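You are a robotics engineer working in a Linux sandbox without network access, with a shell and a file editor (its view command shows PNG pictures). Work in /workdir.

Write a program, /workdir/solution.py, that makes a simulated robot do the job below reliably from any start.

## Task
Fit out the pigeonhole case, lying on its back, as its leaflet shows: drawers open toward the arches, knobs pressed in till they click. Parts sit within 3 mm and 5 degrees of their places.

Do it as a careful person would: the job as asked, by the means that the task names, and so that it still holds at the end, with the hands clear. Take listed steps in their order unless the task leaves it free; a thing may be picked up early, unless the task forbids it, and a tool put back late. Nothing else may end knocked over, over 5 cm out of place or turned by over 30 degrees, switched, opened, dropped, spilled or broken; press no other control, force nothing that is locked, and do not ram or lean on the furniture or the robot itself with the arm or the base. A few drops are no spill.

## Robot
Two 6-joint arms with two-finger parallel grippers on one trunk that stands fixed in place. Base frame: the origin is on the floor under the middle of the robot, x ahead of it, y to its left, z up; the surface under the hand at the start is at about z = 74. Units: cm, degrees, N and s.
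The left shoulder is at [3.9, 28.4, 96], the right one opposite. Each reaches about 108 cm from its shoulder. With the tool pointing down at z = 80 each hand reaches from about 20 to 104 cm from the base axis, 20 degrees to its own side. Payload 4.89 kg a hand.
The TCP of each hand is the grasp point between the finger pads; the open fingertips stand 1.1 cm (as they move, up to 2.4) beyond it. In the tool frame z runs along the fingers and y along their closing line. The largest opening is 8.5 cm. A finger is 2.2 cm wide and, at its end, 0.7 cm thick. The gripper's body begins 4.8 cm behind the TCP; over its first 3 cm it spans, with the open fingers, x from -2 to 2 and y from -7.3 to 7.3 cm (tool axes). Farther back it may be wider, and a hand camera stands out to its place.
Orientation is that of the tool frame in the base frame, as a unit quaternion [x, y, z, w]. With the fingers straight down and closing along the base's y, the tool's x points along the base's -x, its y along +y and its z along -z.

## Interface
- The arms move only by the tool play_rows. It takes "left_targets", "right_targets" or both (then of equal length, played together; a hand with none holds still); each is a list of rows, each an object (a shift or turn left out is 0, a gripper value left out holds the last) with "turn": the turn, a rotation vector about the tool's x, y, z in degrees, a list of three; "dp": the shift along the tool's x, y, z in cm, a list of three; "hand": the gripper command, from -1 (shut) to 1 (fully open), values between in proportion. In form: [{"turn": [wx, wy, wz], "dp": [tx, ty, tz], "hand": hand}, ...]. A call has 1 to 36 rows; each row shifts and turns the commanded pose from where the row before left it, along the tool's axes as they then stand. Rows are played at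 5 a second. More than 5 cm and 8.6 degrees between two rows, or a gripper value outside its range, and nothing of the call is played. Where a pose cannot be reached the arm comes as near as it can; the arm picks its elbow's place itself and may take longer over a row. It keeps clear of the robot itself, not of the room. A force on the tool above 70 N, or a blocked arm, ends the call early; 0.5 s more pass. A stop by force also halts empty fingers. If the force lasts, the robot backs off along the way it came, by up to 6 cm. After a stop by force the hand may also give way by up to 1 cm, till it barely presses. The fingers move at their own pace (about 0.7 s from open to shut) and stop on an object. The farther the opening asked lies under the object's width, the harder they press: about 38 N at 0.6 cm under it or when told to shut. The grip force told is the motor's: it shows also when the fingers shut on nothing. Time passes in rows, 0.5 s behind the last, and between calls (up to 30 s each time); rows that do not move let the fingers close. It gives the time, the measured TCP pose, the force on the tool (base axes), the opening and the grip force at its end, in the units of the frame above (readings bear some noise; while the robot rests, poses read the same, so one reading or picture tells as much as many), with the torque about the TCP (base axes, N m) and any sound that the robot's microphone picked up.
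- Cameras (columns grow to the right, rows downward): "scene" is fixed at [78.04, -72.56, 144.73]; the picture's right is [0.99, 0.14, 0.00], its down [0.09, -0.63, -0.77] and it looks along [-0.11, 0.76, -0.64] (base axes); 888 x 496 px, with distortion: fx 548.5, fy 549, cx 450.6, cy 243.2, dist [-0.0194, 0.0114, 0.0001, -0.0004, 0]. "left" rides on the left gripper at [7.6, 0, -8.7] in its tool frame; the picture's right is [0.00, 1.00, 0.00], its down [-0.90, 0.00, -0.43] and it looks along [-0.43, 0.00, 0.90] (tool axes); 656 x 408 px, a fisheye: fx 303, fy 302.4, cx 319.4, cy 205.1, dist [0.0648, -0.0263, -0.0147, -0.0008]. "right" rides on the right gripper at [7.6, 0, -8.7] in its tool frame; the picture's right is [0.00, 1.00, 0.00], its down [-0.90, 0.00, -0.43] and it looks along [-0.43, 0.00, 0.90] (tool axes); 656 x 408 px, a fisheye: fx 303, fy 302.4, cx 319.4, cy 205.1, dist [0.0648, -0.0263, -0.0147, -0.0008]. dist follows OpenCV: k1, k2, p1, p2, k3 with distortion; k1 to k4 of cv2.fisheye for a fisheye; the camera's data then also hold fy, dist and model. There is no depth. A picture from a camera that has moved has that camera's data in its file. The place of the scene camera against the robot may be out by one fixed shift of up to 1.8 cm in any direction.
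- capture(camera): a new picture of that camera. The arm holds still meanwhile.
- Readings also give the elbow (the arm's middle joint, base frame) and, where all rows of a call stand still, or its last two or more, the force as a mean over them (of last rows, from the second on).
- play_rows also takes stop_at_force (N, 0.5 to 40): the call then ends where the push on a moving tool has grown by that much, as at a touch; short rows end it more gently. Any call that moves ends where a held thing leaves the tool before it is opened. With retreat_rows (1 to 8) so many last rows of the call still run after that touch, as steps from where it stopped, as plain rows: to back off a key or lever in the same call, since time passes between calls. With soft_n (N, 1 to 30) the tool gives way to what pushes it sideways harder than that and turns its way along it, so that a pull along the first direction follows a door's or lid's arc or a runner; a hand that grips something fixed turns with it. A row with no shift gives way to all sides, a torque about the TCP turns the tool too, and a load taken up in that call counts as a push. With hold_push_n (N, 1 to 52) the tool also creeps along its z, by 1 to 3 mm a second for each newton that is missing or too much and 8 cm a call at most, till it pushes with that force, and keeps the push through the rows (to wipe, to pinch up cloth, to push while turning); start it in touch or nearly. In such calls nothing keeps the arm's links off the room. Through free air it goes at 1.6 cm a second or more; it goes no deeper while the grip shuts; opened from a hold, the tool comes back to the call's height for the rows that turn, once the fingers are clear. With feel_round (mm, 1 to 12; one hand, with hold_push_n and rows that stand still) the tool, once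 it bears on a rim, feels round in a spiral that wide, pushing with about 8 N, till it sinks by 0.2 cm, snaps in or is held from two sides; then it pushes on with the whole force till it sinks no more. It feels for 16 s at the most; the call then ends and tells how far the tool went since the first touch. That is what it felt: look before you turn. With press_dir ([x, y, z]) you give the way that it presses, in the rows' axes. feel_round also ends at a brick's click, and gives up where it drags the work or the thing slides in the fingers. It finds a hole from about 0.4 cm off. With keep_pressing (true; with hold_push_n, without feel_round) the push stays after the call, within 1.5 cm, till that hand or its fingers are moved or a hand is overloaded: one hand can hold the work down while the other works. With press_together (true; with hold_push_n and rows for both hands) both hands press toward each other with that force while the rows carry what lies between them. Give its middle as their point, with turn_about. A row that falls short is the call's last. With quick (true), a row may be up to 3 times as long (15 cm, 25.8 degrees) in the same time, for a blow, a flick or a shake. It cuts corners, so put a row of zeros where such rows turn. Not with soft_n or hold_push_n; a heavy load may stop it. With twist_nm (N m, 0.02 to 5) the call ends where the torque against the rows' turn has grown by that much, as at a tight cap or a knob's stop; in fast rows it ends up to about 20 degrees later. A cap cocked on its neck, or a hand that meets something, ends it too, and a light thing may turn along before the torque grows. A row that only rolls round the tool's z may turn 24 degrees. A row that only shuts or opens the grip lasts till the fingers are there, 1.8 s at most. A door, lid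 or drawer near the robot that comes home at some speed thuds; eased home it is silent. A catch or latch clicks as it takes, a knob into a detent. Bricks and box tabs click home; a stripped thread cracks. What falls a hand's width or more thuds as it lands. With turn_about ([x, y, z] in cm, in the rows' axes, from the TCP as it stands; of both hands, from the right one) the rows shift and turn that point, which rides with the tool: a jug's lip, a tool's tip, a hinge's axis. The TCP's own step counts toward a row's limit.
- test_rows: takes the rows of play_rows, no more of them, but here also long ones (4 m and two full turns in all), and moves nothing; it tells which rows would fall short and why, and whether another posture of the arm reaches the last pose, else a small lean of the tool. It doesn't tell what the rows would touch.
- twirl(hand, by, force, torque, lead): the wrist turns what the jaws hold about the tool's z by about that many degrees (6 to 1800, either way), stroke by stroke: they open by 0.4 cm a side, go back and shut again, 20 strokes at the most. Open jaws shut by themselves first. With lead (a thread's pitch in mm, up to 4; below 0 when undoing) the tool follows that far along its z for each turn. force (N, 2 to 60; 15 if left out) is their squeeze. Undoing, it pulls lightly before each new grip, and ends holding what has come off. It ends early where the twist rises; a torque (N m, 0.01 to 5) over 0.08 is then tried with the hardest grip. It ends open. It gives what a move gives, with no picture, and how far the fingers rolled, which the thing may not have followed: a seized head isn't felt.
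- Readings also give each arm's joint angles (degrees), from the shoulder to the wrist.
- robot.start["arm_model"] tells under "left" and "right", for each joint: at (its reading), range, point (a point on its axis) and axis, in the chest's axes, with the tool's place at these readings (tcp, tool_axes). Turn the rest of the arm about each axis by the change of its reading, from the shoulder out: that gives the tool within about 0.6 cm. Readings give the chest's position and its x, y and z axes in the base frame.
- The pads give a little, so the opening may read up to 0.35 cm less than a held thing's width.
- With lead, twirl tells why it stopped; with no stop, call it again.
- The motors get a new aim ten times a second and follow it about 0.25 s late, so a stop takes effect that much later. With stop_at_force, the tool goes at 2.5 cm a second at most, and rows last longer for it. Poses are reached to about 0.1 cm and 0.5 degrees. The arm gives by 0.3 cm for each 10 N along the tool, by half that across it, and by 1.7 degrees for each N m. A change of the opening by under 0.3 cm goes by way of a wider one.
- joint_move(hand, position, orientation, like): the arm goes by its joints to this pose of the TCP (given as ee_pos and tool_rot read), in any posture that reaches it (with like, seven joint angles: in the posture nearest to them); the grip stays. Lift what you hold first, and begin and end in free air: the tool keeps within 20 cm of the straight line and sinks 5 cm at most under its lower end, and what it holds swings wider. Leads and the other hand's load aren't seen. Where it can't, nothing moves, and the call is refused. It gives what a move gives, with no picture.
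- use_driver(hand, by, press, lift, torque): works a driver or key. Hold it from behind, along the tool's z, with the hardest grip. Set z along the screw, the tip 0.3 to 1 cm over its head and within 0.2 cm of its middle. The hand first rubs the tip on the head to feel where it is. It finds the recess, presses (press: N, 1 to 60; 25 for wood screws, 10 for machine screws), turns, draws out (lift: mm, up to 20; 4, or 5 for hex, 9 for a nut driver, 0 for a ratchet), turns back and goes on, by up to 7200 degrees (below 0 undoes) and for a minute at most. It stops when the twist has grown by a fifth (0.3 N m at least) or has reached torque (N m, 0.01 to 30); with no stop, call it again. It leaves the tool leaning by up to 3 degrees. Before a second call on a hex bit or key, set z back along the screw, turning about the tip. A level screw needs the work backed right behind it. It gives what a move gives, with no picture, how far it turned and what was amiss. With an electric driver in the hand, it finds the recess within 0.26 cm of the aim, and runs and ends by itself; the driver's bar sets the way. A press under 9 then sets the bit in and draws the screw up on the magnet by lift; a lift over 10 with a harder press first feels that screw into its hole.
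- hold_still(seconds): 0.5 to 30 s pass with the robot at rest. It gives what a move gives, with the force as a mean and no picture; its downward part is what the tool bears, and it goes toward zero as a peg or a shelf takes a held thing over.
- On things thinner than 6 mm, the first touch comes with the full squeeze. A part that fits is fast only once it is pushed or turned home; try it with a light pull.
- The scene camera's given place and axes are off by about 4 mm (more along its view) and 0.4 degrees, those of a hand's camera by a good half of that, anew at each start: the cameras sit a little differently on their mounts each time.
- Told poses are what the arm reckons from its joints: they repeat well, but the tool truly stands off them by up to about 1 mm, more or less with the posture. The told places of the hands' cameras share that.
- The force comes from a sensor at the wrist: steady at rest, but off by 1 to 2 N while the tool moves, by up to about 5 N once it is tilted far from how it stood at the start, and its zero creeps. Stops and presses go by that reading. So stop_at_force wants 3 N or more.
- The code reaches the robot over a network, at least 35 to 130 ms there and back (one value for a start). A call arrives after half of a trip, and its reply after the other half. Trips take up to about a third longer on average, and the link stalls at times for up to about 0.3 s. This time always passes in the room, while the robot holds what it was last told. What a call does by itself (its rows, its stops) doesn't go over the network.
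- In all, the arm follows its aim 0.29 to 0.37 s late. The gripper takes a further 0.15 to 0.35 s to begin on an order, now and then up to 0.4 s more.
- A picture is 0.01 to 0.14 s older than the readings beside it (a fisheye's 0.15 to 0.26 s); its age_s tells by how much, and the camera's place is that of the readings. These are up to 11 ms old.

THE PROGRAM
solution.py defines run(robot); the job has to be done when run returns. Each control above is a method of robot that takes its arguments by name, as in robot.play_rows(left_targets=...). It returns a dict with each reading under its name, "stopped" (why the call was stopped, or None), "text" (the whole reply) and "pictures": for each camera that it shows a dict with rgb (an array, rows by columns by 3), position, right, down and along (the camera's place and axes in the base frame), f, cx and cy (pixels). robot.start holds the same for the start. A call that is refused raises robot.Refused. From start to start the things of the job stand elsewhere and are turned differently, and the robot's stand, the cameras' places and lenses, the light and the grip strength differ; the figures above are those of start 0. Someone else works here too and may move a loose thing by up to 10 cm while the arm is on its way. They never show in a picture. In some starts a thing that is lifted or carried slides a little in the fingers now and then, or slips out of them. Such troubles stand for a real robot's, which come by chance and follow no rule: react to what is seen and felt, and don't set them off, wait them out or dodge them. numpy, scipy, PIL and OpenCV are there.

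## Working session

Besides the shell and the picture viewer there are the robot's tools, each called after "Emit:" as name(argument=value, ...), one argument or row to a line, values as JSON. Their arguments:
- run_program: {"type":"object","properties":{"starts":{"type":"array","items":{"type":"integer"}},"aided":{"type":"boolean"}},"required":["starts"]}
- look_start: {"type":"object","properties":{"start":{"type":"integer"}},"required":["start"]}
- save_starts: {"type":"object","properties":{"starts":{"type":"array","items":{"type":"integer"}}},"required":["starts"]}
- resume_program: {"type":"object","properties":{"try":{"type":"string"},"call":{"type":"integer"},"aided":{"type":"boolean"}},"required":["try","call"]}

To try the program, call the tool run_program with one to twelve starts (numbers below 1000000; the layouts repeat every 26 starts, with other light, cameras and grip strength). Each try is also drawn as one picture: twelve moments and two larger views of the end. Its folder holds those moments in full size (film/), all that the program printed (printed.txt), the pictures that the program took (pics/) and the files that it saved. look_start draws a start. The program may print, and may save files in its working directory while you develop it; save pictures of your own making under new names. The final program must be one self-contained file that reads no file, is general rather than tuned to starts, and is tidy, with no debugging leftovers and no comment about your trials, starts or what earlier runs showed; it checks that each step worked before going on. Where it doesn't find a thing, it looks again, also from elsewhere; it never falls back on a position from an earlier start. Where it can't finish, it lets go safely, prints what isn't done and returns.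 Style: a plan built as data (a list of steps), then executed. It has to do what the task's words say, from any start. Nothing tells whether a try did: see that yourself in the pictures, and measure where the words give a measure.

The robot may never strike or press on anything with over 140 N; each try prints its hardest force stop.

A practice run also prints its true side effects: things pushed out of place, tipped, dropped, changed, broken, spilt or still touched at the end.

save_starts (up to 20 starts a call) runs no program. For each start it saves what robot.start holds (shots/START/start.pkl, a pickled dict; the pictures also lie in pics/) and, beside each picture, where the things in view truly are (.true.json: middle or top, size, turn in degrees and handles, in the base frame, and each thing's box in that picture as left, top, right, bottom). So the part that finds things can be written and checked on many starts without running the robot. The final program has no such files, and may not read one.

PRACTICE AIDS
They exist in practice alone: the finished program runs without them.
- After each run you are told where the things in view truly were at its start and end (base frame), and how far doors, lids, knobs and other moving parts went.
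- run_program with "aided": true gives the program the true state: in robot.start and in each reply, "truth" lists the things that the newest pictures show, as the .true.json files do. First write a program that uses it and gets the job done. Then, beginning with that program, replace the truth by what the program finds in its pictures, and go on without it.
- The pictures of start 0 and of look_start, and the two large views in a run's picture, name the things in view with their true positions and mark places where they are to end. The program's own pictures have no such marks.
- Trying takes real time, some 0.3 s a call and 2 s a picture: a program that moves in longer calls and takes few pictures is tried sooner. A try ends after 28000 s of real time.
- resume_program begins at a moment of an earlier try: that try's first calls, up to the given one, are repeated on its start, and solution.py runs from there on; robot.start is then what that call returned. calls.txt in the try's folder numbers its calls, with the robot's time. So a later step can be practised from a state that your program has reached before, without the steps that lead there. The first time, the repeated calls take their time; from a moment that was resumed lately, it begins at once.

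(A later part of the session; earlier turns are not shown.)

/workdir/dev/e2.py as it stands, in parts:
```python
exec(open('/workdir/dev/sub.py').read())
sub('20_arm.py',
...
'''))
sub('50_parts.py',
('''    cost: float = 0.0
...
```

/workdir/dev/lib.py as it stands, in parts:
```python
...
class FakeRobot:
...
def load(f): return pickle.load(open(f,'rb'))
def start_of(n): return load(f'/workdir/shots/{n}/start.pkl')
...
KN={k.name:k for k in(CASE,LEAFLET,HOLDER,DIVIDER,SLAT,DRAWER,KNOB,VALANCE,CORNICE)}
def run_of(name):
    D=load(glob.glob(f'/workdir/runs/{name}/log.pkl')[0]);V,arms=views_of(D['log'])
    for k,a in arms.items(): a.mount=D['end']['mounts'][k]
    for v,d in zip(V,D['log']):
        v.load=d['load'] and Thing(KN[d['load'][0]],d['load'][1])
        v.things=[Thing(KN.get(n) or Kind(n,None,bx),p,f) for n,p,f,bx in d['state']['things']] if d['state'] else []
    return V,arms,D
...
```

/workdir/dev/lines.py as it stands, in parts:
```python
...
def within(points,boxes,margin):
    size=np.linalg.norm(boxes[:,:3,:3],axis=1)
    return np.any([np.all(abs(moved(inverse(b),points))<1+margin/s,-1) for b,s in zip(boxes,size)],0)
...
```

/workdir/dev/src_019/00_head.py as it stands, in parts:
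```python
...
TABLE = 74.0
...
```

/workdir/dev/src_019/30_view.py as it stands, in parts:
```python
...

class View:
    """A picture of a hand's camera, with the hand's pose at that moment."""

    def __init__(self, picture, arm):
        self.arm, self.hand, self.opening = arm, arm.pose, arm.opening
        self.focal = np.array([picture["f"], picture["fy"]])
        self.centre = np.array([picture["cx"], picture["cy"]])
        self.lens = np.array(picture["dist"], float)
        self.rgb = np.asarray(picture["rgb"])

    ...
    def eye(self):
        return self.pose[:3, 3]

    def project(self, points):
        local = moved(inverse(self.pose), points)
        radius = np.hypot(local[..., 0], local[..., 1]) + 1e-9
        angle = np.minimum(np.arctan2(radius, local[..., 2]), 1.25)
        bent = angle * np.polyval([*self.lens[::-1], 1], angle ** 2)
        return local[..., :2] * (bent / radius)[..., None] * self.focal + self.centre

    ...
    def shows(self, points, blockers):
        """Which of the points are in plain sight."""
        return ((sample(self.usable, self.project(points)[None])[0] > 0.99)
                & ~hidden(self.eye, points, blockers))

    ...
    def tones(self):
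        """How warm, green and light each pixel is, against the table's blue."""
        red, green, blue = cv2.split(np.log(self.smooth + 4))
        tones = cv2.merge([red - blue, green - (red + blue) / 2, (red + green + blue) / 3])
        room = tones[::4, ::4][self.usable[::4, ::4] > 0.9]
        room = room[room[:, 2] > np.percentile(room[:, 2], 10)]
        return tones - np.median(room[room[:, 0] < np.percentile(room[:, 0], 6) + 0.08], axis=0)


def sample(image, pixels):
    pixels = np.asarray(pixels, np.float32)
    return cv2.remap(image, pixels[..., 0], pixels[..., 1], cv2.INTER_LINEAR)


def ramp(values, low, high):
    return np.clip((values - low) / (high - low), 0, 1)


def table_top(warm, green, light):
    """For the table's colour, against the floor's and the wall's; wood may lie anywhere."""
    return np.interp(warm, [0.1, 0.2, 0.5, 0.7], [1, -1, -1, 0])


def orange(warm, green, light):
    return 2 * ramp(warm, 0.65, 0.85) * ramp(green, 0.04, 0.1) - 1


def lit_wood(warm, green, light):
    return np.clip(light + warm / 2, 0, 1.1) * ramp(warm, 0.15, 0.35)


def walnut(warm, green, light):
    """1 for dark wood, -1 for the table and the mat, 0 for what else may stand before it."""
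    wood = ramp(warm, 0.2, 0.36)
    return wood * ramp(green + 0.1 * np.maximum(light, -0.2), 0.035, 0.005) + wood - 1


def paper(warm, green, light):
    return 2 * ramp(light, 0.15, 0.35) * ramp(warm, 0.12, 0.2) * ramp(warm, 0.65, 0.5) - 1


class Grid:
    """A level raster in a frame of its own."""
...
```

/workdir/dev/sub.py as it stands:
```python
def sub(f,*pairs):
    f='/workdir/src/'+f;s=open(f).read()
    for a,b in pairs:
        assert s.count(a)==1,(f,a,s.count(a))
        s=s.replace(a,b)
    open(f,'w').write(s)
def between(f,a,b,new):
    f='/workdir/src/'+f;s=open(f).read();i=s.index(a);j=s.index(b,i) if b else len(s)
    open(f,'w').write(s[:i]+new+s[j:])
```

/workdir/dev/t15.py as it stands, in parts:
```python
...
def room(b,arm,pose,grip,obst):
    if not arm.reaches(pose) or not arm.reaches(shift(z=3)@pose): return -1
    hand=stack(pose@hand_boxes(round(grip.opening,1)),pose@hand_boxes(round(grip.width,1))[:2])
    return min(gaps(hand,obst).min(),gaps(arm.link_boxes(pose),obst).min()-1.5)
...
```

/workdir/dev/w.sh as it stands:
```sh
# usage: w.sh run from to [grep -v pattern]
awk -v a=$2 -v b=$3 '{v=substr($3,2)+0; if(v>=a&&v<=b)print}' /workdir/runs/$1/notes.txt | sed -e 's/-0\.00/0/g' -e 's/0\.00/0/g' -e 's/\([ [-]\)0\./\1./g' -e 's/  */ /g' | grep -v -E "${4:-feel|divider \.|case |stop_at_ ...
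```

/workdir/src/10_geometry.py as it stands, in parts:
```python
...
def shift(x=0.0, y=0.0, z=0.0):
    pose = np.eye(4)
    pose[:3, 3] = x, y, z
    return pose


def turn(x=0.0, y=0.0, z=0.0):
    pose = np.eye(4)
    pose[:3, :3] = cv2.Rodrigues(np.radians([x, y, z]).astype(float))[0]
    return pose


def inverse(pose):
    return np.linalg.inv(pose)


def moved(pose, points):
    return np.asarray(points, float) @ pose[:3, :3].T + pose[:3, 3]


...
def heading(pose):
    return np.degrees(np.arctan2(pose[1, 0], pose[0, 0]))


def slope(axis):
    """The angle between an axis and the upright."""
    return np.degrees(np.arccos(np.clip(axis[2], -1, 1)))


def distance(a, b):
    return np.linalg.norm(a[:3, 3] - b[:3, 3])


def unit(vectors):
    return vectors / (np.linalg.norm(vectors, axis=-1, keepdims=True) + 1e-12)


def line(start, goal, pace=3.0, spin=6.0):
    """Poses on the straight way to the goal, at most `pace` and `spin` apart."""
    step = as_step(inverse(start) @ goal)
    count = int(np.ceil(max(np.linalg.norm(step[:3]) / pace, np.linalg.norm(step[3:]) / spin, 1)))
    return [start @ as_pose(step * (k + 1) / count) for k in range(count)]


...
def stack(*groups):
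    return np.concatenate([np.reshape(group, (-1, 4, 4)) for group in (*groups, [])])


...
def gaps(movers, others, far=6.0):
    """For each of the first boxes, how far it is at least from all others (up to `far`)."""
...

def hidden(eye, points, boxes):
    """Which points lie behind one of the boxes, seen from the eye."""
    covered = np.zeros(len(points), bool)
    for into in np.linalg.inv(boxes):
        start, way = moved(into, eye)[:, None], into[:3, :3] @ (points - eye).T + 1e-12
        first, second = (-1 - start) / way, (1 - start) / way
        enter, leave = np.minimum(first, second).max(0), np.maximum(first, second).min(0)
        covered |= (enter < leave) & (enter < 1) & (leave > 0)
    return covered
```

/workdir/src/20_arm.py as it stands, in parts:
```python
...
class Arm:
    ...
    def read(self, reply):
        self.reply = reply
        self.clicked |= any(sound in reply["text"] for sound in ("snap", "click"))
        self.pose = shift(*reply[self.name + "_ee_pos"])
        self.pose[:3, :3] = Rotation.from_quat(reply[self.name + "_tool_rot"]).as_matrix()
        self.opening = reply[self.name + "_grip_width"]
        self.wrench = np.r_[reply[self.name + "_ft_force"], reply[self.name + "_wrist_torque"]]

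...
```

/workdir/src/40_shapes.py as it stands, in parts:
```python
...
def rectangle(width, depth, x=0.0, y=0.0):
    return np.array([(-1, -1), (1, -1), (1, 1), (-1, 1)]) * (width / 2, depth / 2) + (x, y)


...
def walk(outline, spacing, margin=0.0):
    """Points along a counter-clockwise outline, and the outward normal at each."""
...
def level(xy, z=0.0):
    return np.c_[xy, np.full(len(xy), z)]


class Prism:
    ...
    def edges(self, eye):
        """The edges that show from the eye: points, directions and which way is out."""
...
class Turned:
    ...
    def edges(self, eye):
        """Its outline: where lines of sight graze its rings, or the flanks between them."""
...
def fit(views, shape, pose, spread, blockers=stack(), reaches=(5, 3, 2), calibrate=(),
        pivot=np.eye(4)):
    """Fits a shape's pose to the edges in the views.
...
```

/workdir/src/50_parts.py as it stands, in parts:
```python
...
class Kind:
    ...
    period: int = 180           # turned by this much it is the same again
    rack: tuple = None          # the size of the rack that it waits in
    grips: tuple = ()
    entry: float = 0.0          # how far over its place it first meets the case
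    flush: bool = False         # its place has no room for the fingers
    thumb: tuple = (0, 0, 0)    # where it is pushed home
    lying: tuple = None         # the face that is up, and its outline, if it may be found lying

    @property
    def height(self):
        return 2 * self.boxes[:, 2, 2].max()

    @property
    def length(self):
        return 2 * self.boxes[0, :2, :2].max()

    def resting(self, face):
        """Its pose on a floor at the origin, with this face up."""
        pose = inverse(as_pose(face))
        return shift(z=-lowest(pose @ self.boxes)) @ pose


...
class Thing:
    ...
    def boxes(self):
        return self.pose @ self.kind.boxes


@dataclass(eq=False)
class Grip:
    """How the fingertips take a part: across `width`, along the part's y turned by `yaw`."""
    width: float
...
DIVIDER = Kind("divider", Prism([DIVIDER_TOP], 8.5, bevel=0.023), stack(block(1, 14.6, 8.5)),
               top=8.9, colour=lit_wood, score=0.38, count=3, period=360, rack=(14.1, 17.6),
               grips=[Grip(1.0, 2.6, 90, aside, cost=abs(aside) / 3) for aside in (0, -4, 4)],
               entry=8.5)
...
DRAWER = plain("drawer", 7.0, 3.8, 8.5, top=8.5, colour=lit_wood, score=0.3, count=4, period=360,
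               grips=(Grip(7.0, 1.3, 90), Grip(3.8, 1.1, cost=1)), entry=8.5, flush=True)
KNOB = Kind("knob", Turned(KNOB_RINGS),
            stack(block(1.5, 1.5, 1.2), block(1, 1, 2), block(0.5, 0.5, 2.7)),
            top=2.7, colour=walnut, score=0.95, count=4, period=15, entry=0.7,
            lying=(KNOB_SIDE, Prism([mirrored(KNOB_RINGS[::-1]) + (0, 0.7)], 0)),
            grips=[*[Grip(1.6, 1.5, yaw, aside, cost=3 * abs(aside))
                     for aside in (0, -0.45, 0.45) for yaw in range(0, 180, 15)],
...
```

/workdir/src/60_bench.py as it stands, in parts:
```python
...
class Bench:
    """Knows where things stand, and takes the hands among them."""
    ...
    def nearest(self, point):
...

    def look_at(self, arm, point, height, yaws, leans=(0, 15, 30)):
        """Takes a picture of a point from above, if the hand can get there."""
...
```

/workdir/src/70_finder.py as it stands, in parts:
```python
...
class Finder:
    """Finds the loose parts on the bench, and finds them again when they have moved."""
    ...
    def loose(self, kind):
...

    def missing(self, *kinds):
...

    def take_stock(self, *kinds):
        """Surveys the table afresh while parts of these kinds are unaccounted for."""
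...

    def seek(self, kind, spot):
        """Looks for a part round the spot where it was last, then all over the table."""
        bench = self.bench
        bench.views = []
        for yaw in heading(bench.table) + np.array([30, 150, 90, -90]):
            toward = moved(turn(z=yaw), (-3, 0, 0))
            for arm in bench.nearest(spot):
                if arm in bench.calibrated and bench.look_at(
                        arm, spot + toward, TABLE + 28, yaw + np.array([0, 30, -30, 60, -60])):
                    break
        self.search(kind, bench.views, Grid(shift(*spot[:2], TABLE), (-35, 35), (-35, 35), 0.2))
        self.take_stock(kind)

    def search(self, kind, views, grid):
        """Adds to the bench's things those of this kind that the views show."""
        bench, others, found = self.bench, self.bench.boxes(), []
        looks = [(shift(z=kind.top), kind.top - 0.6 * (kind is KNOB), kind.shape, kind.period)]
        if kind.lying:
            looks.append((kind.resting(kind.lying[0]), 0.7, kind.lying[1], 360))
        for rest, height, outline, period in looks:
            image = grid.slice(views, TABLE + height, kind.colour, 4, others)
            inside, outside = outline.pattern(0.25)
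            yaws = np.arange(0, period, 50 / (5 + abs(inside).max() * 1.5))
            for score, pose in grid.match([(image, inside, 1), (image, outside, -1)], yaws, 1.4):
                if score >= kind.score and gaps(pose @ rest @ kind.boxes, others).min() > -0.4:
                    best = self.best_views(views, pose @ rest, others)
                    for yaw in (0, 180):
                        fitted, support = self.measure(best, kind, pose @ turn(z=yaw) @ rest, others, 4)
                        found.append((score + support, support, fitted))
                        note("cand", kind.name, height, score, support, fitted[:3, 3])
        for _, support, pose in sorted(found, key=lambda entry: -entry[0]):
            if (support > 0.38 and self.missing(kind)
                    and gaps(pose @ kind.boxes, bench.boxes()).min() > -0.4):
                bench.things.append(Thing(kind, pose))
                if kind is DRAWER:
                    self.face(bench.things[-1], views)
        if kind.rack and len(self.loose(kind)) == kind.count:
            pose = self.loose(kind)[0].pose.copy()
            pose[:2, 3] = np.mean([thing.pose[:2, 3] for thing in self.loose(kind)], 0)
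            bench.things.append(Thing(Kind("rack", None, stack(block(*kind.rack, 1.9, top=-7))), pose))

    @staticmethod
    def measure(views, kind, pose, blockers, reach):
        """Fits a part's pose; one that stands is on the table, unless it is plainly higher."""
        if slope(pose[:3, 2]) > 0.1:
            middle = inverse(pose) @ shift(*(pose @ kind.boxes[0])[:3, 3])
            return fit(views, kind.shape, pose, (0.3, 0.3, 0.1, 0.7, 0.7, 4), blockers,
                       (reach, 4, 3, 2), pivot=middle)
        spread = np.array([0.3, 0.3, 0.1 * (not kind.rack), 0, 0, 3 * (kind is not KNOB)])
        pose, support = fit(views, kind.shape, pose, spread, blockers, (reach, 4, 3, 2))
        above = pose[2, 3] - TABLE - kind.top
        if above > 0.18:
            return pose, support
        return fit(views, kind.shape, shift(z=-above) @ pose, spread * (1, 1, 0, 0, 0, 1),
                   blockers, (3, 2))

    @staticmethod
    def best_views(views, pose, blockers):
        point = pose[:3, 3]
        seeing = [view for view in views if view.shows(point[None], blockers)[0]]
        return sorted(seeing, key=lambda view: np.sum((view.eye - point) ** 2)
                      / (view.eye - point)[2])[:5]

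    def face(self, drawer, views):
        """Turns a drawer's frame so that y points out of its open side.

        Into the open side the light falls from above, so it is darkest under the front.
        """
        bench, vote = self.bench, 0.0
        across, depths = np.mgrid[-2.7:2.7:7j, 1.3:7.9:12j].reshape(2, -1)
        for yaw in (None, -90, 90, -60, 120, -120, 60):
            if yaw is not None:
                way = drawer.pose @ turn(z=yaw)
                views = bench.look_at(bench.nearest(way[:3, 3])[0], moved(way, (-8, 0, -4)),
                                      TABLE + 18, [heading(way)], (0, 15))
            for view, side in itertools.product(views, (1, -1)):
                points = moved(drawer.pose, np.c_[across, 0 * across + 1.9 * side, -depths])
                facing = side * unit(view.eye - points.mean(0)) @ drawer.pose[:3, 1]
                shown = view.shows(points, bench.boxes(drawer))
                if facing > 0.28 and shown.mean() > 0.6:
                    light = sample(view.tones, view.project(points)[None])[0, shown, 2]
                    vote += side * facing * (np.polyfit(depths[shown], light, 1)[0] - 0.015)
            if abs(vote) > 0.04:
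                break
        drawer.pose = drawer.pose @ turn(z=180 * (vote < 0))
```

View /workdir/pics/a.png

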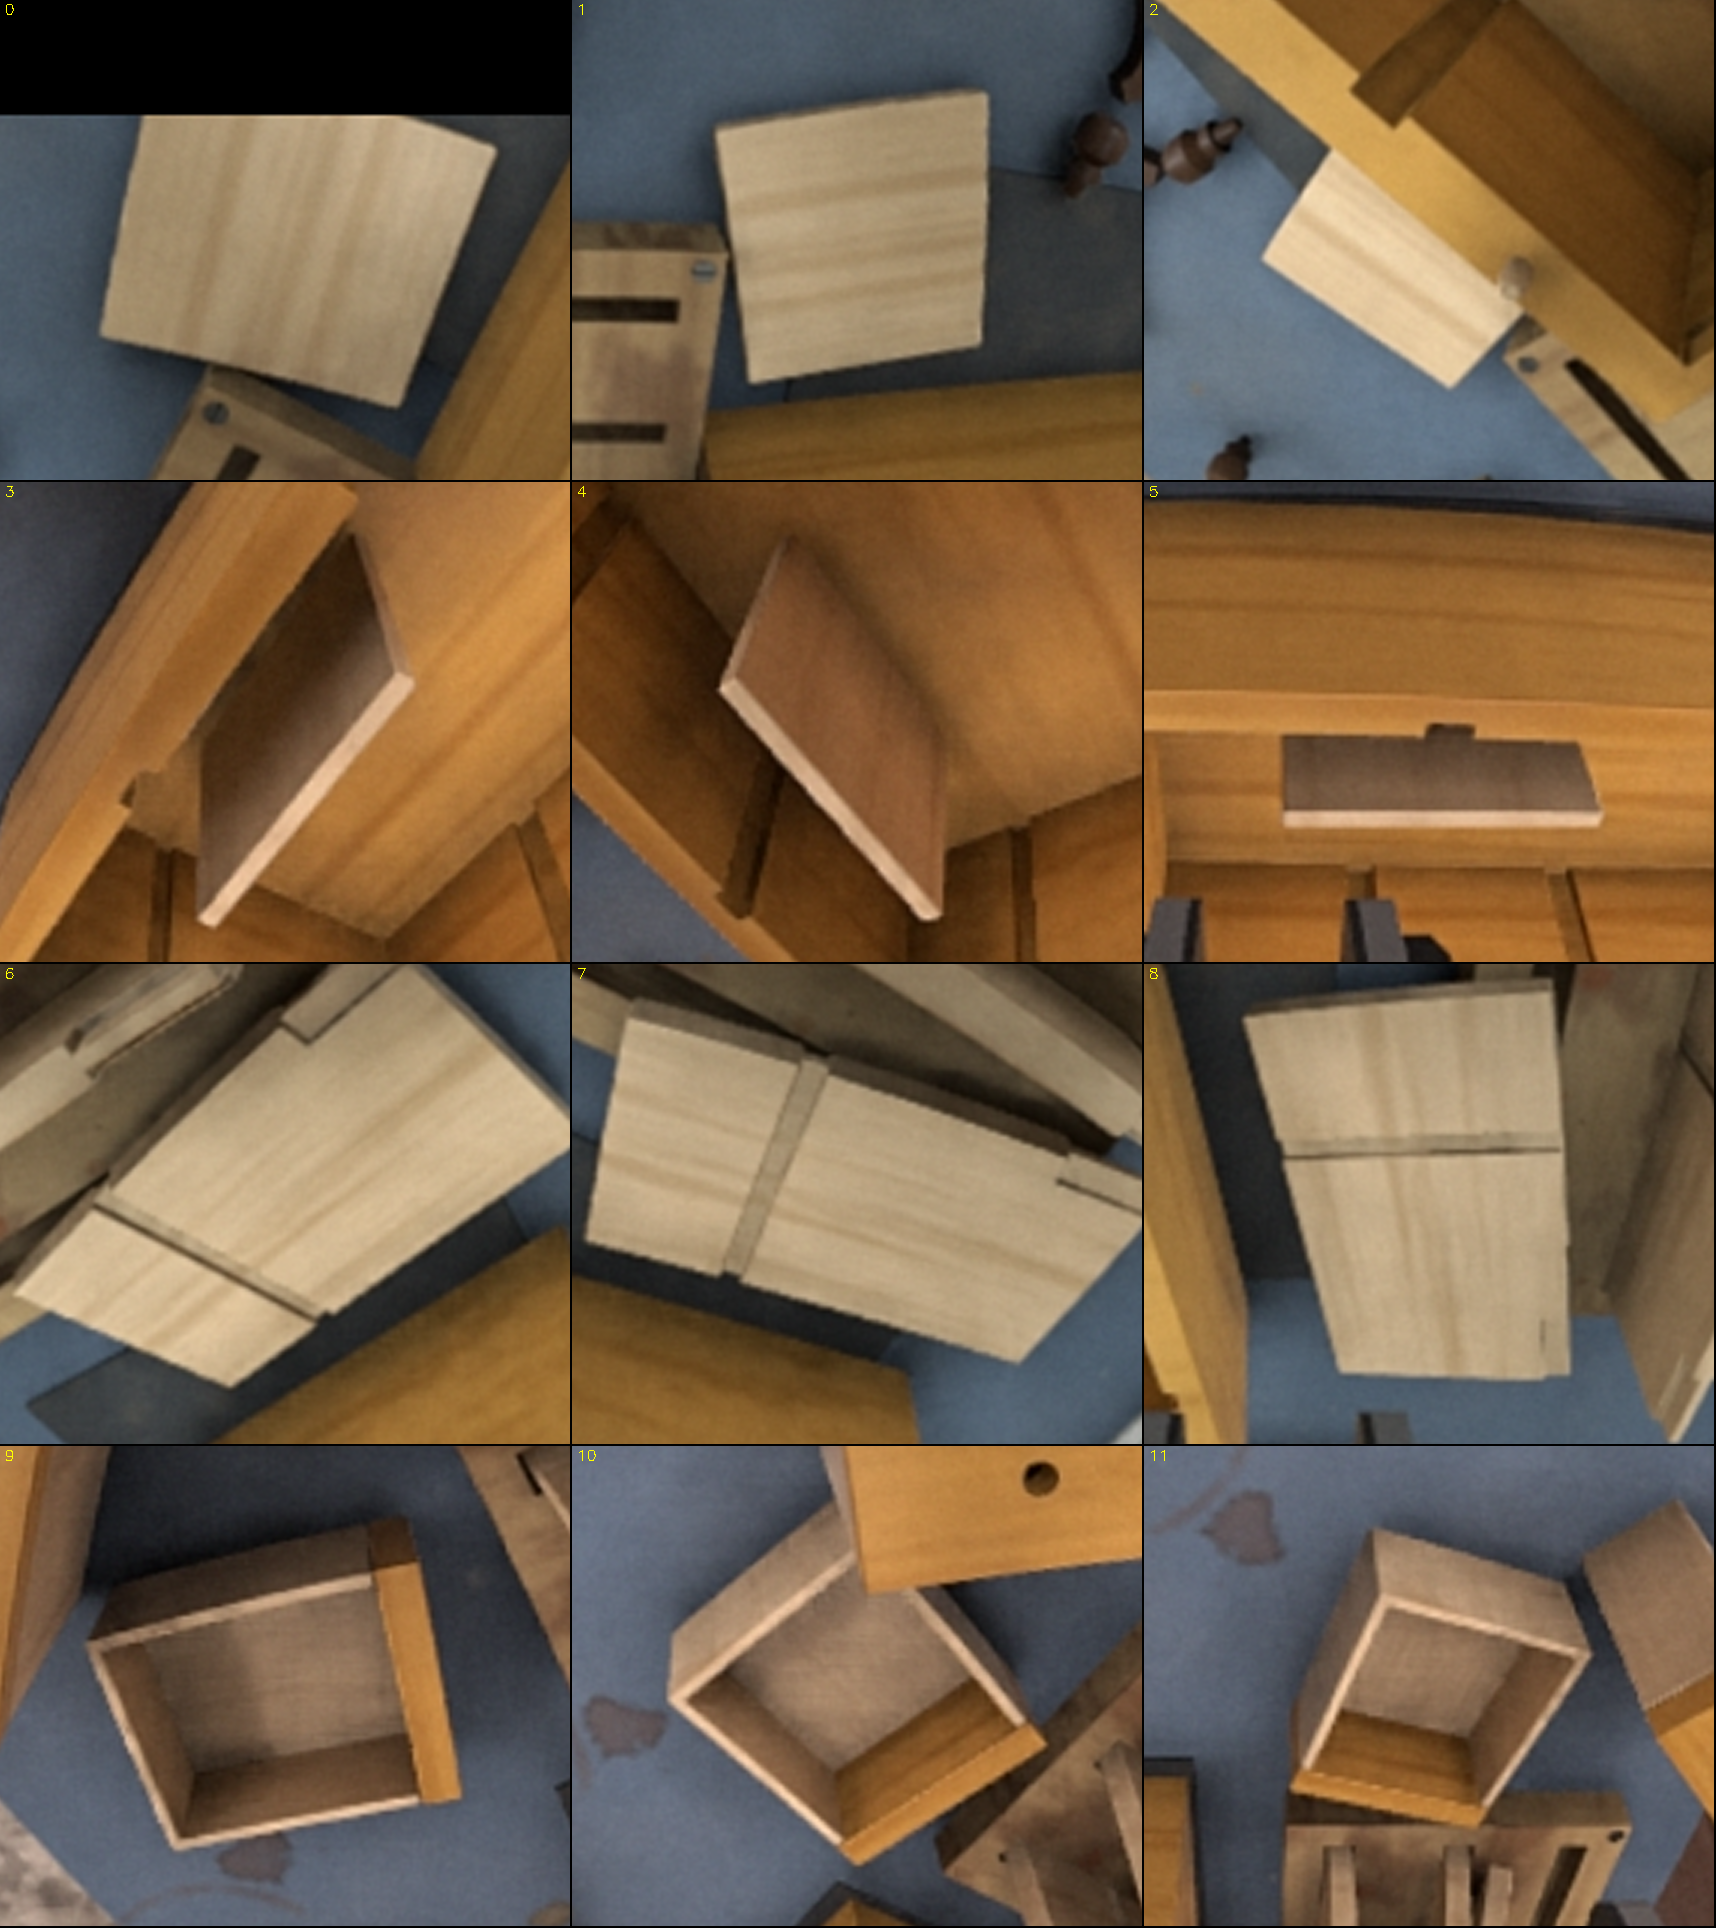

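```bash
cd /workdir; cp -r src dev/src_020; cat > /tmp/e.py <<'E'
exec(open('/workdir/dev/sub.py').read())
sub('30_view.py',
('''class View:
    """A picture''','''FLAT, FLAT_FOCAL = np.array([450, 300]), 300    # half the size of a straightened picture; its lens


class View:
    """A picture'''),
('''        return tones - np.median(room[room[:, 0] < np.percentile(room[:, 0], 6) + 0.08], axis=0)
''','''        return tones - np.median(room[room[:, 0] < np.percentile(room[:, 0], 6) + 0.08], axis=0)

    @functools.cached_property
    def strokes(self):
        """The straight edges of wood: the rays to their ends, and a flat picture of their numbers."""
        def rays(pixels):
            flat = (pixels - FLAT) / FLAT_FOCAL
            return unit(np.dstack([flat, np.ones(flat.shape[:2])])) @ self.pose[:3, :3].T

        pixels = self.project(self.eye + rays(np.mgrid[:2 * FLAT[0], :2 * FLAT[1]].T))
        usable = sample(self.usable, pixels) > 0.9
        warm = cv2.dilate(sample(self.tones[..., 0], pixels), np.ones((5, 5))) * usable
        ends = cv2.createLineSegmentDetector(quant=1.5).detect(sample(self.rgb[..., 0], pixels))[0]
        ends = ends.reshape(-1, 2, 2)
        lengths = np.linalg.norm(ends[:, 0] - ends[:, 1], axis=1)
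        keep = (sample(warm, ends.mean(1)[None])[0] > 0.45) & (lengths > 12)
        ends, numbers = ends[keep][np.argsort(lengths[keep])], usable - np.int32(2)
        for number, (a, b) in enumerate(np.int32(16 * ends)):
            cv2.line(numbers, a, b, number, 3, shift=4)
        return rays(ends), numbers

    @functools.cached_property
    def planes(self):
        """The normals of the planes through the eye and each stroke."""
        return unit(np.cross(*self.strokes[0].swapaxes(0, 1)))

    def drawn(self, points, ways):
        """Whether a stroke runs through each point in its direction, and whether it is in view."""
        local = moved(inverse(self.pose), points)
        flat = FLAT_FOCAL * local[..., :2] / np.maximum(local[..., 2:], 0.1) + FLAT
        x, y = np.moveaxis(np.rint(flat).clip(0, 2 * FLAT - 1).astype(int), -1, 0)
        number = self.strokes[1][y, x]
        if not len(self.planes):
            return number > 0, number > -2
        return (number >= 0) & (abs(np.sum(self.planes[number] * ways, -1)) < 0.07), number > -2
'''))
sub('10_geometry.py',('''def hidden(eye''','''def within(points, boxes, margin):
    """Which points lie in one of the boxes, or within a margin of it."""
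    return np.any([np.all(abs(moved(inverse(one), points)) < 1 + margin / np.linalg.norm(one[:3, :3], axis=0), -1)
                   for one in boxes], 0)


def hidden(eye'''))
open('/workdir/src/45_rods.py','w').write('''# ----------------------------------------------------------- boxes that lie any way round

def find_rods(views, spot, known):
    """Straight edges in space round a spot, by their ends: where strokes of three views meet."""
    found = []
    for view in views:
        rays, rods, numbers = view.strokes[0], [np.zeros((0, 2, 3))], [np.zeros(0, int)]
        for other in [other for other in views if other is not view]:
            depths = other.planes @ (other.eye - view.eye) / (rays @ other.planes.T)
            ends = view.eye + depths.swapaxes(1, 2)[..., None] * rays[:, None]
            middles, lengths = ends.mean(2), np.linalg.norm(ends[:, :, 0] - ends[:, :, 1], axis=2)
            spans = np.sum(other.strokes[0].prod(1), 1)
            overlap = np.einsum("nmi,mei->nme", unit(middles - other.eye), other.strokes[0]).min(2) > spans
            fair = (overlap & (abs(view.planes @ other.planes.T) < 0.97) & (abs(lengths - 8.5) < 7)
                    & np.all(abs(ends[..., 2] - TABLE - 9) < 9.3, 2)
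                    & (np.linalg.norm((middles - spot)[..., :2], axis=2) < 25))
            rods.append(ends[fair])
            numbers.append(np.nonzero(fair)[0])
        rods, numbers = np.concatenate(rods), np.concatenate(numbers)
        spans = rods[:, 1:] - rods[:, :1]
        points = rods[:, :1] + np.linspace(0.1, 0.9, 5)[:, None] * spans
        votes = sum(other.drawn(points, unit(spans))[0].mean(1) for other in views)
        order = np.argsort(-votes)
        best = order[np.unique(numbers[order], return_index=True)[1]]
        best = best[(votes[best] > 2.7) & (within(points[best], known, 0.25).mean(1) < 0.7)]
        found += [((votes[k] - 2) ** 2 * np.linalg.norm(spans[k]), rods[k]) for k in best]
    found.sort(key=lambda entry: -entry[0])
    return np.reshape([rod for _, rod in found[:450]], (-1, 2, 3))


def boxes_on(rods, size):
    """The middles' poses of all boxes of this half size that have two of the rods for edges."""
    middles, spans = rods.mean(1), rods[:, 1] - rods[:, 0]
    ways, halves = unit(spans), np.linalg.norm(spans, axis=1) / 2
    i, j = np.nonzero((abs(ways @ ways.T) < 0.07) & (halves[:, None] > halves))
    third = unit(np.cross(ways[i], ways[j]))
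    axes = np.stack([ways[i], np.cross(third, ways[i]), third], 2)
    x, y, z = np.einsum("nij,ni->jn", axes, middles[j] - middles[i])
    found = []
    for order, side in itertools.product(map(list, itertools.permutations(range(3))), (1, -1)):
        a, b, c = size[order]
        fair = ((abs(abs(x) - a) + halves[i] < a + 0.6) & (abs(abs(y) - b) + halves[j] < b + 0.6)
                & (abs(abs(z - side * c) - c) < 0.25))
        offsets = np.c_[x - np.sign(x) * a, np.sign(y) * b, 0 * z + side * c][fair]
        poses = np.tile(np.eye(4), (len(offsets), 1, 1))
        poses[:, :3, order] = axes[fair]
        poses[:, :3, 3] = middles[i[fair]] + np.einsum("nij,nj->ni", axes[fair], offsets)
        poses[:, :3, 0] *= np.linalg.det(poses)[:, None]
        found.append(poses[poses[:, 2, 3] - abs(poses[:, 2, :3]) @ size > TABLE - 0.4])
    return stack(*found)


def outlined(views, middles, size, known):
    """For each such box, the share of its edges that strokes run along."""
    marks = np.array([np.roll((along, a, b), axis) for axis in range(3)
                      for along in np.linspace(-1, 1, 2 * int(size[axis]) + 3)[1:-1]
                      for a in (-1, 1) for b in (-1, 1)])
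    faces, axes = marks * (abs(marks) == 1), middles[:, :3, :3].swapaxes(1, 2)
    points, ways = marks * size @ axes + middles[:, None, :3, 3], (1 - abs(faces)) @ axes
    own, hits, count = ~within(points, known, 0.15), 0, 30
    for view in views:
        eyes = np.einsum("nij,nj->ni", axes, view.eye - middles[:, :3, 3]) / size
        facing = own & ((eyes[:, None] * faces).max(2) > 1)
        drawn, shown = view.drawn(points, ways)
        hits, count = hits + np.sum(drawn & facing, 1), count + np.sum(shown & facing, 1)
    return hits / count


''')
sub('50_parts.py',('''    def resting(self''','''    @property
    def middle(self):
        return shift(*self.boxes[0, :3, 3])

    def flips(self, pose):
        """The four poses in which its box takes up the same room, the most upright first."""
        return sorted([pose @ self.middle @ turn(*half) @ inverse(self.middle)
                       for half in 180 * np.eye(4, 3)], key=lambda pose: -pose[2, 2])

    def resting(self'''))
between('70_finder.py','    def seek(','    def search(','''    def seek(self, kind, spot):
        """Looks for a part round the spot where it was last, then all over the table."""
        bench = self.bench
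        bench.views = []
        looks = [(yaw, 28, (0, 15, 30)) for yaw in (30, 150, 90, -90)]
        if kind.tall:
            looks += [(yaw, 19, (20, 5)) for yaw in (-150, -30, 30, 90, 150)]
        for yaw, height, leans in looks:
            yaw += heading(bench.table)
            for arm in bench.nearest(spot):
                if arm in bench.calibrated and bench.look_at(
                        arm, spot + moved(turn(z=yaw), (-3, 0, 0)), TABLE + height,
                        yaw + np.array([0, 30, -30, 60, -60]), leans):
                    break
        if kind.tall:
            self.rummage(kind, bench.views[:], spot)
        else:
            self.search(kind, bench.views, Grid(shift(*spot[:2], TABLE), (-35, 35), (-35, 35), 0.2))
        self.take_stock(kind)

    def rummage(self, kind, views, spot):
        """Finds a tall part however it has come to lie, and anew those that it may have knocked."""
        bench, size, foot = self.bench, np.diag(kind.boxes[0])[:3], shift(z=-kind.height)
        near = [part for part in self.loose(kind) if np.hypot(*(part.pose[:3, 3] - spot)[:2]) < 15]
        bench.things = [thing for thing in bench.things if thing not in near]
        stayed = stack(*[part.pose @ foot @ turn(*lean * (size == size[:2].max())) @ inverse(foot)
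                         @ kind.middle for part in near for lean in range(-8, 9)])
        middles = stack(stayed, boxes_on(find_rods(views, spot, bench.boxes()), size))
        while self.missing(kind):
            known, tried = bench.boxes(), []
            solid = stack(*[thing.boxes for thing in bench.things if thing.kind.shape])
            trust = 0.2 * (np.arange(len(middles)) < len(stayed))
            for k in np.argsort(-outlined(views, middles, size, known) - trust):
                pose = middles[k] @ inverse(kind.middle)
                if len(tried) < 10 and gaps(pose @ kind.boxes, solid).min() > -0.3 and all(
                        distance(middles[k], other @ kind.middle) > 0.4 for _, other in tried):
                    pose, support = max([self.measure(views, kind, flip, known, 4) for flip in
                                         kind.flips(pose)[:1 + (kind is DIVIDER)]], key=lambda entry: entry[1])
                    lines = outlined(views, stack(pose @ kind.middle), size, known)[0]
                    tried.append((support + lines + trust[k], pose))
            score, pose = max(tried, key=lambda entry: entry[0], default=(0, None))
            note("rummage", np.sort([entry[0] for entry in tried])[::-1][:3], pose is not None and (pose[:3, 3], slope(pose[:3, 2])))
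            if score < 0.9:
                return
            bench.things.append(Thing(kind, pose))
            if kind is DRAWER:
                self.front(bench.things[-1], views)

''')
between('70_finder.py','    @staticmethod\n    def measure','    @staticmethod\n    def best_views','''    @staticmethod
    def measure(views, kind, pose, blockers, reach):
        """Fits a part's pose; it stands, and on the table, unless the pictures plainly say not."""
        reaches = (reach, 4, 3, 2)
        free, best = fit(views, kind.shape, pose, (0.3, 0.3, 0.1, 1.5, 1.5, 4), blockers, reaches,
                         pivot=kind.middle)
        if slope(pose[:3, 2]) > 2.5:
            return free, best
        pose = shift(*pose[:3, 3]) @ turn(z=heading(pose))
        spread = np.array([0.3, 0.3, 0.1 * (not kind.rack), 0, 0, 3 * (kind is not KNOB)])
        pose, support = fit(views, kind.shape, pose, spread, blockers, reaches)
        above = pose[2, 3] - TABLE - kind.top
        if abs(above) < 0.18:
            pose, support = fit(views, kind.shape, shift(z=-above) @ pose, spread * (1, 1, 0, 0, 0, 1),
                                blockers, (3, 2))
        return (free, best) if best > support + 0.12 else (pose, support)

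''')
sub('70_finder.py',('''    def face(self''','''    def front(self, drawer, views):
        """Turns a drawer's frame so that z points out of its front, which is the warmer wood."""
        band = level(walk(rectangle(7.1, 3.9), 0.4, 0.3)[0], -0.5)

        def warmth(pose):
            points = moved(pose, np.r_[band, band * (0.6, 0.6, -0.1)])
            return np.median(np.concatenate([[0], *[
                sample(view.tones, view.project(points)[None])[0, view.shows(points, self.bench.boxes()), 0]
                for view in views]]))

        drawer.pose = max(DRAWER.flips(drawer.pose), key=warmth)
        if drawer.tilt < 30:
            self.face(drawer, views)

    def face(self'''))
sub('50_parts.py',('''        return self.pose @ self.kind.boxes
''','''        return self.pose @ self.kind.boxes

    @property
    def tilt(self):
        return slope(self.pose[:3, 2])
'''),('''    @property
    def length(self):''','''    @property
    def tall(self):
        return self.height > 8

    @property
    def length(self):'''))
E
python /tmp/e.py
cat > dev/t57.py <<'E'
exec(open('/workdir/dev/lib.py').read())
NOTES=[]
def note(*a): NOTES.append(a)
drops=load('/workdir/dev/drops.pkl');out={}
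for n in map(int,sys.argv[1:]):
    VV,arms,D=run_of(f'020_start{n}');extra={}
    for i,(m,v0,v1,kind,k,spot,org,tr) in enumerate(drops):
        if m!=n or not KN[kind].tall: continue
        V=VV[v0+1:v1+1];K=KN[kind]
        b=Bench(FakeRobot(start_of(n)));b.arms=list(arms.values());st=D['end'];b.table=st['table'];b.length=st['length'];b.room=st['room'];b.unknown=st['unknown'];b.calibrated=b.arms;b.active=V[0].arm
        b.things=[t for t in V[0].things if t.kind.name not in extra or t.fitted]+[t for l in extra.values() for t in l if not(t.kind is K and np.linalg.norm(t.pose[:2,3]-org[:2])<1.2)];b.case=b.things[0]
        b.look_at=lambda *a,**k:[]
        TR={tuple(t['centre']):t for d in D['log'][v0+1:v1+1] for t in d['truth'] if kind in t['name']};C=np.array(list(TR))
        F=Finder(b);t=time.time();NOTES.clear();F.rummage(K,V,spot);extra[kind]=F.loose(K)
        print(i,n,kind,len(V),'%.0fs'%(time.time()-t),'truth',[(t['centre'][2],t['tilt']) for t in TR.values()])
        o=[]
        for p in F.loose(K):
            e=np.linalg.norm(C-(p.pose@K.middle)[:3,3],axis=1);o.append('(e%.1f t%d/%d)'%(e.min(),p.tilt,list(TR.values())[e.argmin()]['tilt']))
        print('    ',' '.join(o),' '.join(str(a[1][:2]) for a in NOTES),flush=True)
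        out[i]=[(t.kind.name,t.pose,t.fitted,t.kind.boxes) for t in b.things]
    pickle.dump(out,open(f'/workdir/dev/rum{n}.pkl','wb'))
E
export OMP_NUM_THREADS=1; python dev/t57.py 0 5 10 > /tmp/a.txt 2>&1 & python dev/t57.py 16 20 > /tmp/b.txt 2>&1; wait; cat /tmp/a.txt /tmp/b.txt
```

```text
0 0 divider 9 16s truth [(80.0, 25), (78.6, 0), (78.7, 7)]
     (e0.1 t0/0) (e0.0 t7/7) (e0.0 t24/25) [1.31 1.05] [1.05 1.02] [1.08 1.08]
1 0 slat 9 11s truth [(78.7, 4), (78.6, 0), (78.6, 0), (78.6, 0)]
     (e0.1 t0/0) (e0.1 t0/0) (e0.1 t0/0) (e0.1 t4/4) [1.6  1.52] [1.55 1.45] [1.45 1.4 ] [1.4 1.4]
2 0 drawer 9 22s truth [(78.2, 0), (1.9, 90), (78.2, 0), (78.2, 0)]
     (e0.1 t0/0) (e0.1 t0/0) (e0.1 t0/0) [1.88 1.85] [1.85 1.65] [0.66 0.64]
5 0 drawer 9 9s truth [(78.2, 0), (1.9, 90), (1.9, 90), (78.2, 0)]
     (e0.1 t0/0) (e0.1 t0/0) [1.69 1.52] [0.58 0.51]
6 0 slat 9 4s truth [(78.7, 4), (75.1, 90), (78.7, 4), (78.6, 5)]
     (e0.3 t0/4) (e0.3 t0/5) (e0.1 t4/4) (e0.1 t89/90) [1.63 1.62]
7 0 divider 9 13s truth [(80.0, 25), (78.6, 0), (78.7, 7)]
     (e0.1 t0/0) (e0.2 t27/25) (e0.1 t7/7) [1.35 1.2 ] [1.27 1.16] [1.38 1.23]
8 5 divider 9 20s truth [(80.2, 14), (78.7, 7), (78.6, 0)]
     (e0.1 t0/0) (e0.0 t14/14) (e0.1 t6/7) [1.44 1.32] [1.33 1.33] [1.28 1.09]
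9 5 slat 9 5s truth [(78.7, 90), (78.6, 0), (78.6, 0), (78.6, 0)]
     (e0.1 t0/0) (e0.1 t0/0) (e0.1 t0/0) (e0.1 t89/90) [1.67 1.34] [1.34 1.34]
10 5 drawer 9 20s truth [(78.2, 0), (78.2, 0), (75.9, 90), (78.2, 0)]
     (e0.1 t0/0) (e0.1 t0/0) (e0.1 t0/0) (e0.0 t89/90) [1.85 1.71] [1.71 1.58] [1.6  1.59]
13 5 drawer 9 12s truth [(76.1, 90), (78.2, 0), (75.9, 90), (78.2, 0)]
     (e0.1 t0/0) (e0.7 t89/90) (e0.1 t0/0) (e0.1 t89/90) [1.73 1.53] [1.46 1.06]
14 5 slat 9 13s truth [(78.7, 90), (80.2, 0), (78.6, 0), (78.6, 0)]
     (e0.1 t90/90) (e0.1 t0/0) (e0.1 t0/0) (e0.1 t0/0) [1.48 1.47] [1.47 1.45] [1.45 1.34] [1.34 1.34]
15 10 slat 9 6s truth [(78.6, 0), (78.6, 0), (78.6, 0), (79.9, 90)]
     (e0.1 t0/0) (e0.1 t0/0) (e0.1 t0/0) (e0.1 t89/90) [1.41 1.34] [1.38 1.17]
16 10 drawer 9 23s truth [(78.2, 0), (78.2, 0), (78.2, 0), (76.4, 141)]
     (e0.1 t0/0) (e0.1 t0/0) (e0.1 t0/0) [1.76 1.65] [1.66 1.65] [1.7  1.52] [0.72 0.72]
19 10 drawer 9 6s truth [(78.2, 0), (78.4, 137), (78.2, 0), (76.4, 137)]
     (e0.1 t0/0) (e0.1 t0/0) (e0.1 t137/137) [1.69 1.69] [0.7  0.63]
20 10 slat 9 11s truth [(78.6, 0), (78.6, 5), (76.3, 90), (76.0, 87)]
     (e0.1 t0/0) (e0.0 t5/5) (e0.2 t87/87) (e0.1 t89/90) [1.57 1.56] [1.56 1.45] [1.45 1.45] [1.48 1.45]
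21 10 divider 9 7s truth [(0.5, 90), (79.0, 0), (78.6, 0)]
     (e0.1 t0/0) [0.69 0.68]
22 16 divider 9 11s truth [(78.6, 0), (78.7, 1), (83.7, 92)]
     (e0.1 t0/0) (e0.2 t87/92) (e0.1 t0/1) [1.32 1.3 ] [1.44 0.84]
23 16 slat 6 7s truth [(78.6, 0), (78.6, 6), (79.9, 26), (78.6, 0)]
     (e0.1 t0/0) (e0.1 t0/0) (e0.1 t25/26) (e0.0 t5/6) [1.59 1.57] [1.57 1.31] [1.31 1.31] [1.39 0.92]
24 16 drawer 9 6s truth [(78.2, 0), (78.2, 0), (76.7, 90), (78.2, 0)]
     (e0.1 t0/0) (e0.1 t0/0) (e0.1 t0/0) (e0.2 t90/90) [1.49 1.48]
27 16 drawer 9 22s truth [(78.2, 0), (77.0, 77), (76.7, 90), (78.2, 0)]
     (e0.2 t90/90) (e0.2 t0/0) (e0.1 t77/77) (e0.1 t0/0) [1.74 1.66] [1.66 1.65] [1.58 1.58]
28 16 slat 6 6s truth [(78.6, 0), (78.6, 6), (79.9, 26), (79.9, 97)]
     (e0.2 t25/26) (e0.1 t0/0) (e0.2 t82/97) (e0.1 t5/6) [1.49 1.45] [1.47 1.45] [1.45 1.45] [1.15 0.98]
29 16 divider 9 18s truth [(80.3, 10), (78.7, 5), (83.7, 92)]
     (e0.2 t87/92) (e0.2 t9/10) (e0.1 t4/5) [1.26 1.26] [1.28 1.28] [1.25 0.9 ]
30 20 divider 9 12s truth [(78.6, 0), (78.6, 0), (76.4, 75)]
     (e0.2 t0/0) (e0.2 t0/0) (e0.2 t74/75) [1.4  1.38] [1.38 1.38]
31 20 slat 8 10s truth [(75.1, 90), (78.6, 0), (78.6, 0), (78.6, 0)]
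     (e0.2 t89/90) (e0.1 t0/0) (e0.1 t0/0) (e0.1 t0/0) [1.61 1.61] [1.43 1.4 ] [1.4  1.38] [1.38 0.95]
32 20 drawer 9 10s truth [(78.2, 0), (78.2, 0), (76.1, 90), (75.9, 90)]
     (e0.1 t0/0) (e5.4 t0/90) (e0.1 t0/0) [1.66 1.66] [0.65 0.55]
35 20 drawer 9 23s truth [(78.7, 70), (78.2, 0), (76.1, 90), (75.9, 90)]
     (e0.1 t0/0) (e0.2 t70/70) (e0.1 t90/90) [1.68 1.57] [1.57 1.57] [1.41 1.41] [0.66 0.57]
36 20 slat 6 4s truth [(75.1, 90), (74.6, 90), (78.6, 0), (78.6, 0)]
     (e0.2 t89/90) (e0.1 t90/90) (e0.1 t0/0) (e0.1 t0/0) [1.56 1.56] [1.52 1.46] [1.5  0.96]
37 20 divider 9 17s truth [(78.6, 0), (77.0, 103), (76.1, 77)]
     (e0.2 t0/0) (e0.2 t76/103) (e0.2 t74/103) [1.43 1.19] [1.19 1.19] [1.03 0.97]
```

```bash
cd /workdir; python - <<'E'
import glob,re,collections,numpy as np
R=collections.defaultdict(list)
for f in glob.glob('runs/019*/notes.txt')+glob.glob('runs/020*/notes.txt'):
    for l in open(f):
        w=l.split()
        if len(w)>4 and w[3]=='move': k=w[4]
        if len(w)>4 and w[3]=='placed': R[k].append((float(w[4]),float(w[5])))
for k,v in R.items():
    v=np.array(v);print(k,len(v),'height',np.percentile(v[:,0],[0,5,50,95,100]).round(2),'support',np.sort(v[:,1])[:8],np.median(v[:,1]))
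E
cat dev/t27.py; grep -h " case " runs/020_start12/notes.txt | awk '{print $1,$5,$6,$7,$11}' | tail -32 | tr '\n' ';'
```

```text
divider 51 height [-0.08 -0.06 -0.01  0.03  0.06] support [0.7  0.77 0.78 0.79 0.79 0.81 0.82 0.84] 0.89
slat 65 height [-0.08 -0.07 -0.02  0.05  0.06] support [0.62 0.67 0.72 0.74 0.74 0.74 0.78 0.79] 0.97
drawer 60 height [-0.07 -0.06 -0.01  0.07  0.09] support [0.71 0.76 0.81 0.82 0.82 0.82 0.83 0.84] 0.91
knob 43 height [0. 0. 0. 0. 0.] support [0.67 0.68 0.69 0.7  0.7  0.72 0.73 0.76] 0.91
valance 22 height [-0.07 -0.07 -0.02  0.06  0.09] support [0.43 0.44 0.45 0.45 0.47 0.49 0.49 0.49] 0.51
cornice 5 height [0.05 0.05 0.07 0.17 0.18] support [0.6  0.83 0.85 0.86 0.91] 0.85
exec(open('/workdir/dev/lib.py').read())
def note(*a): pass
def world(n):
    b=bench_of(n);b.things=[];b.unknown=stack();r=0;b.active=b.arms[0]
    for k,p in load(f'/workdir/dev/found{n}.pkl'):
        if k=='rack': kind=Kind('rack',None,stack(block(*(DIVIDER,SLAT)[r].rack,1.9,top=-7)));r+=1
        else: kind=KN[k]
        if kind is DRAWER: p=min([tpose(t) for t in truth(n) if 'drawer' in t['name']],key=lambda q:distance(p,q))
        b.things.append(Thing(kind,p))
    b.case=b.things[0];return b
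if __name__=='__main__':
  for n in map(int,sys.argv[1:]):
    b=world(n);P=Planner(b);o=f'{n}:';T=time.time()
    for kind,places in PLAN:
        o+=' '+kind.name[:3].upper();places=list(places)
        for leg in range(9):
            parts=[t for t in b.things if t.kind is kind and not t.fitted]
            if not parts: break
            try: m=P.plan(parts,places)
            except Trouble: o+=' FAIL';break
            home=m.place is not None
            lean=round(np.degrees(np.arcsin((m.part.pose@m.hold)[2,0])))
            o+=' '+m.arm.name[0]+(f'{lean}' if lean else '')+(f'a{m.grip.aside}' if m.grip.aside else '')+(f's{m.grip.slew}' if m.grip.slew else '')+('L' if any(m.grip.face) else '')+(f'w' if m.grip.width!=kind.grips[0].width else '')+(f'({m.cost:.0f})' if m.cost>2.5 else '')+('' if home else '>')
            b.things.remove(m.part);b.things.append(Thing(kind,m.goal,home));b.active=m.arm
            places=[p for p in places if p is not m.place]
    print(o,f'{time.time()-T:.0f}s',flush=True)
207s 0.99 [0.01 0.01 -0.02];210s 0.95 [-0.00 -0.01 -0.04];285s 0.98 [-0.04 -0.02 0.15];288s 0.98 [0.04 0.03 0.06];375s 0.98 [-0.07 0.00 0.02];378s 0.93 [0.00 0.01 -0.08];464s 0.97 [0.04 -0.06 -0.14];468s 0.94 [0.01 0.03 0.02];564s 0.91 [0.03 -0.03 -0.09];568s 0.86 [-0.03 0.03 0.10];664s 0.92 [0.00 0.02 0.01];667s 0.87 [-0.02 -0.01 0.03];772s 0.97 [-0.08 -0.01 0.09];776s 0.92 [0.03 0.04 0.03];886s 0.96 [0.03 -0.01 0.04];890s 0.96 [0.02 0.00 0.02];972s 0.89 [-0.02 0.01 -0.13];975s 0.88 [0.06 -0.01 0.01];1058s 0.63 [-0.18 0.02 -0.07];1062s 0.77 [0.09 -0.02 0.10];1148s 0.73 [0.02 -0.03 0.16];1153s 0.76 [0.01 -0.01 0.02];1256s 0.86 [-0.00 -0.03 -0.01];1260s 0.72 [-0.04 -0.02 -0.06];
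```

```bash
cd /workdir; python - <<'E'
exec(open('/workdir/dev/lib.py').read())
D=load('/workdir/runs/020_start12/log.pkl');last=None
for i,d in enumerate(D['log']):
    s=[(t['centre'],t['yaw']) for t in d['truth'] or [] if 'case' in t['name']]
    if s and s!=last: print(i,d['tag'],int(d['time']),d['arm'],s);last=s
E
sh dev/w.sh 020_start12 88 108 | grep -v cand | tail -32
```

```text
2 look_at/fit_case/find_case 17 left [([68.4, 9.3, 79.2], -45.0)]
102 pick/work/_exp 1413 left [([68.6, 9.5, 79.2], -44.0)]
1130s c638 v88 pick .75 .82 [.02 -.01 0 0 0 -.02]
1140s c646 v89 shut 7.04 [.03 0 .01 0 0 0] .66 [.01 -.04 0 0 0 0]
1148s c650 v90 held .77 .77 [0 .02 -.06 0 -.15 0]
1153s c653 v91 held .73 .73 [0 .01 -.01 0 0 0]
1181s c672 v91 shake
1203s c682 v91 rest 0 0 0 1.27
1214s c687 v91 push -.03 [0 .70 1.00 -.09 -.02 -.01]
1217s c690 v92 placed -.03 1.00 [.01 -.03 0 0 0 -.28]
1218s c691 v92 move knob 4.10 left [102.23 4.27 76.70] G(1.6,30,-.45,0.0) -150 -30 7.23
1229s c695 v93 pick 1.00 .96 [-.10 .01 0 0 0 0]
1238s c698 v94 pick .95 .93 [.03 .03 0 0 0 0]
1247s c705 v95 shut 1.56 [0 0 -.03 0 -.06 0] .98 [.08 .05 0 .27 .15 0]
1256s c709 v96 held .81 .81 [0 0 .04 -.09 -.20 0]
1256s c709 v96 front .92 [.02 -.02 0 0 0 -.02]
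1260s c712 v97 held .91 .91 [0 0 -.01 .05 .07 0]
1260s c712 v97 front .94 [.04 .01 0 0 0 .03]
1288s c730 v97 rest 0 0 0 .01
1290s c731 v97 > play_rows ['hold_push_n', 'press_dir'] heard: snap
1290s c731 v97 press 8 86.37 [3.60 1.30 7.50 -.05 .59 -.20]
1295s c735 v98 placed 0 .90 [-.15 -.05 0 0 0 0]
1297s c736 v98 move knob True left [66.68 -4.16 75.03] G(2.377817459305202,135.0,0.5,0.0) 145.16 -20.03 5.54
1334s c740 v99 pick .79 .75 [.01 .01 .03 .03 4.47 -.84]
1344s c743 v100 pick .66 .48 [.07 .10 -.03 .02 1.76 -.33]
1353s c751 v101 shut 1.64 [.02 0 -.07 0 .19 0] .21 [0 0 0 .02 0 -.02]
1402s c776 v101 move knob 12.30 left [54.08 -2.41 74.97] G(1.6,90,0.3,0.0) -90 20 4.25
1413s c780 v102 pick .35 .38 [.08 -.05 -.29 -.02 -4.32 .81]
1423s c783 v103 pick .33 .28 [-.02 .03 0 .02 -1.65 .31]
1423s c783 v103 trouble the knob is not where it was
1461s c798 v107 move knob 12.30 right [53.44 -3.14 74.96] G(1.6,90,0.3,0.0) -90 50.14 4.26
1480s c803 v108 pick .92 .89 [.03 .02 .01 -.07 1.03 -.19]
```

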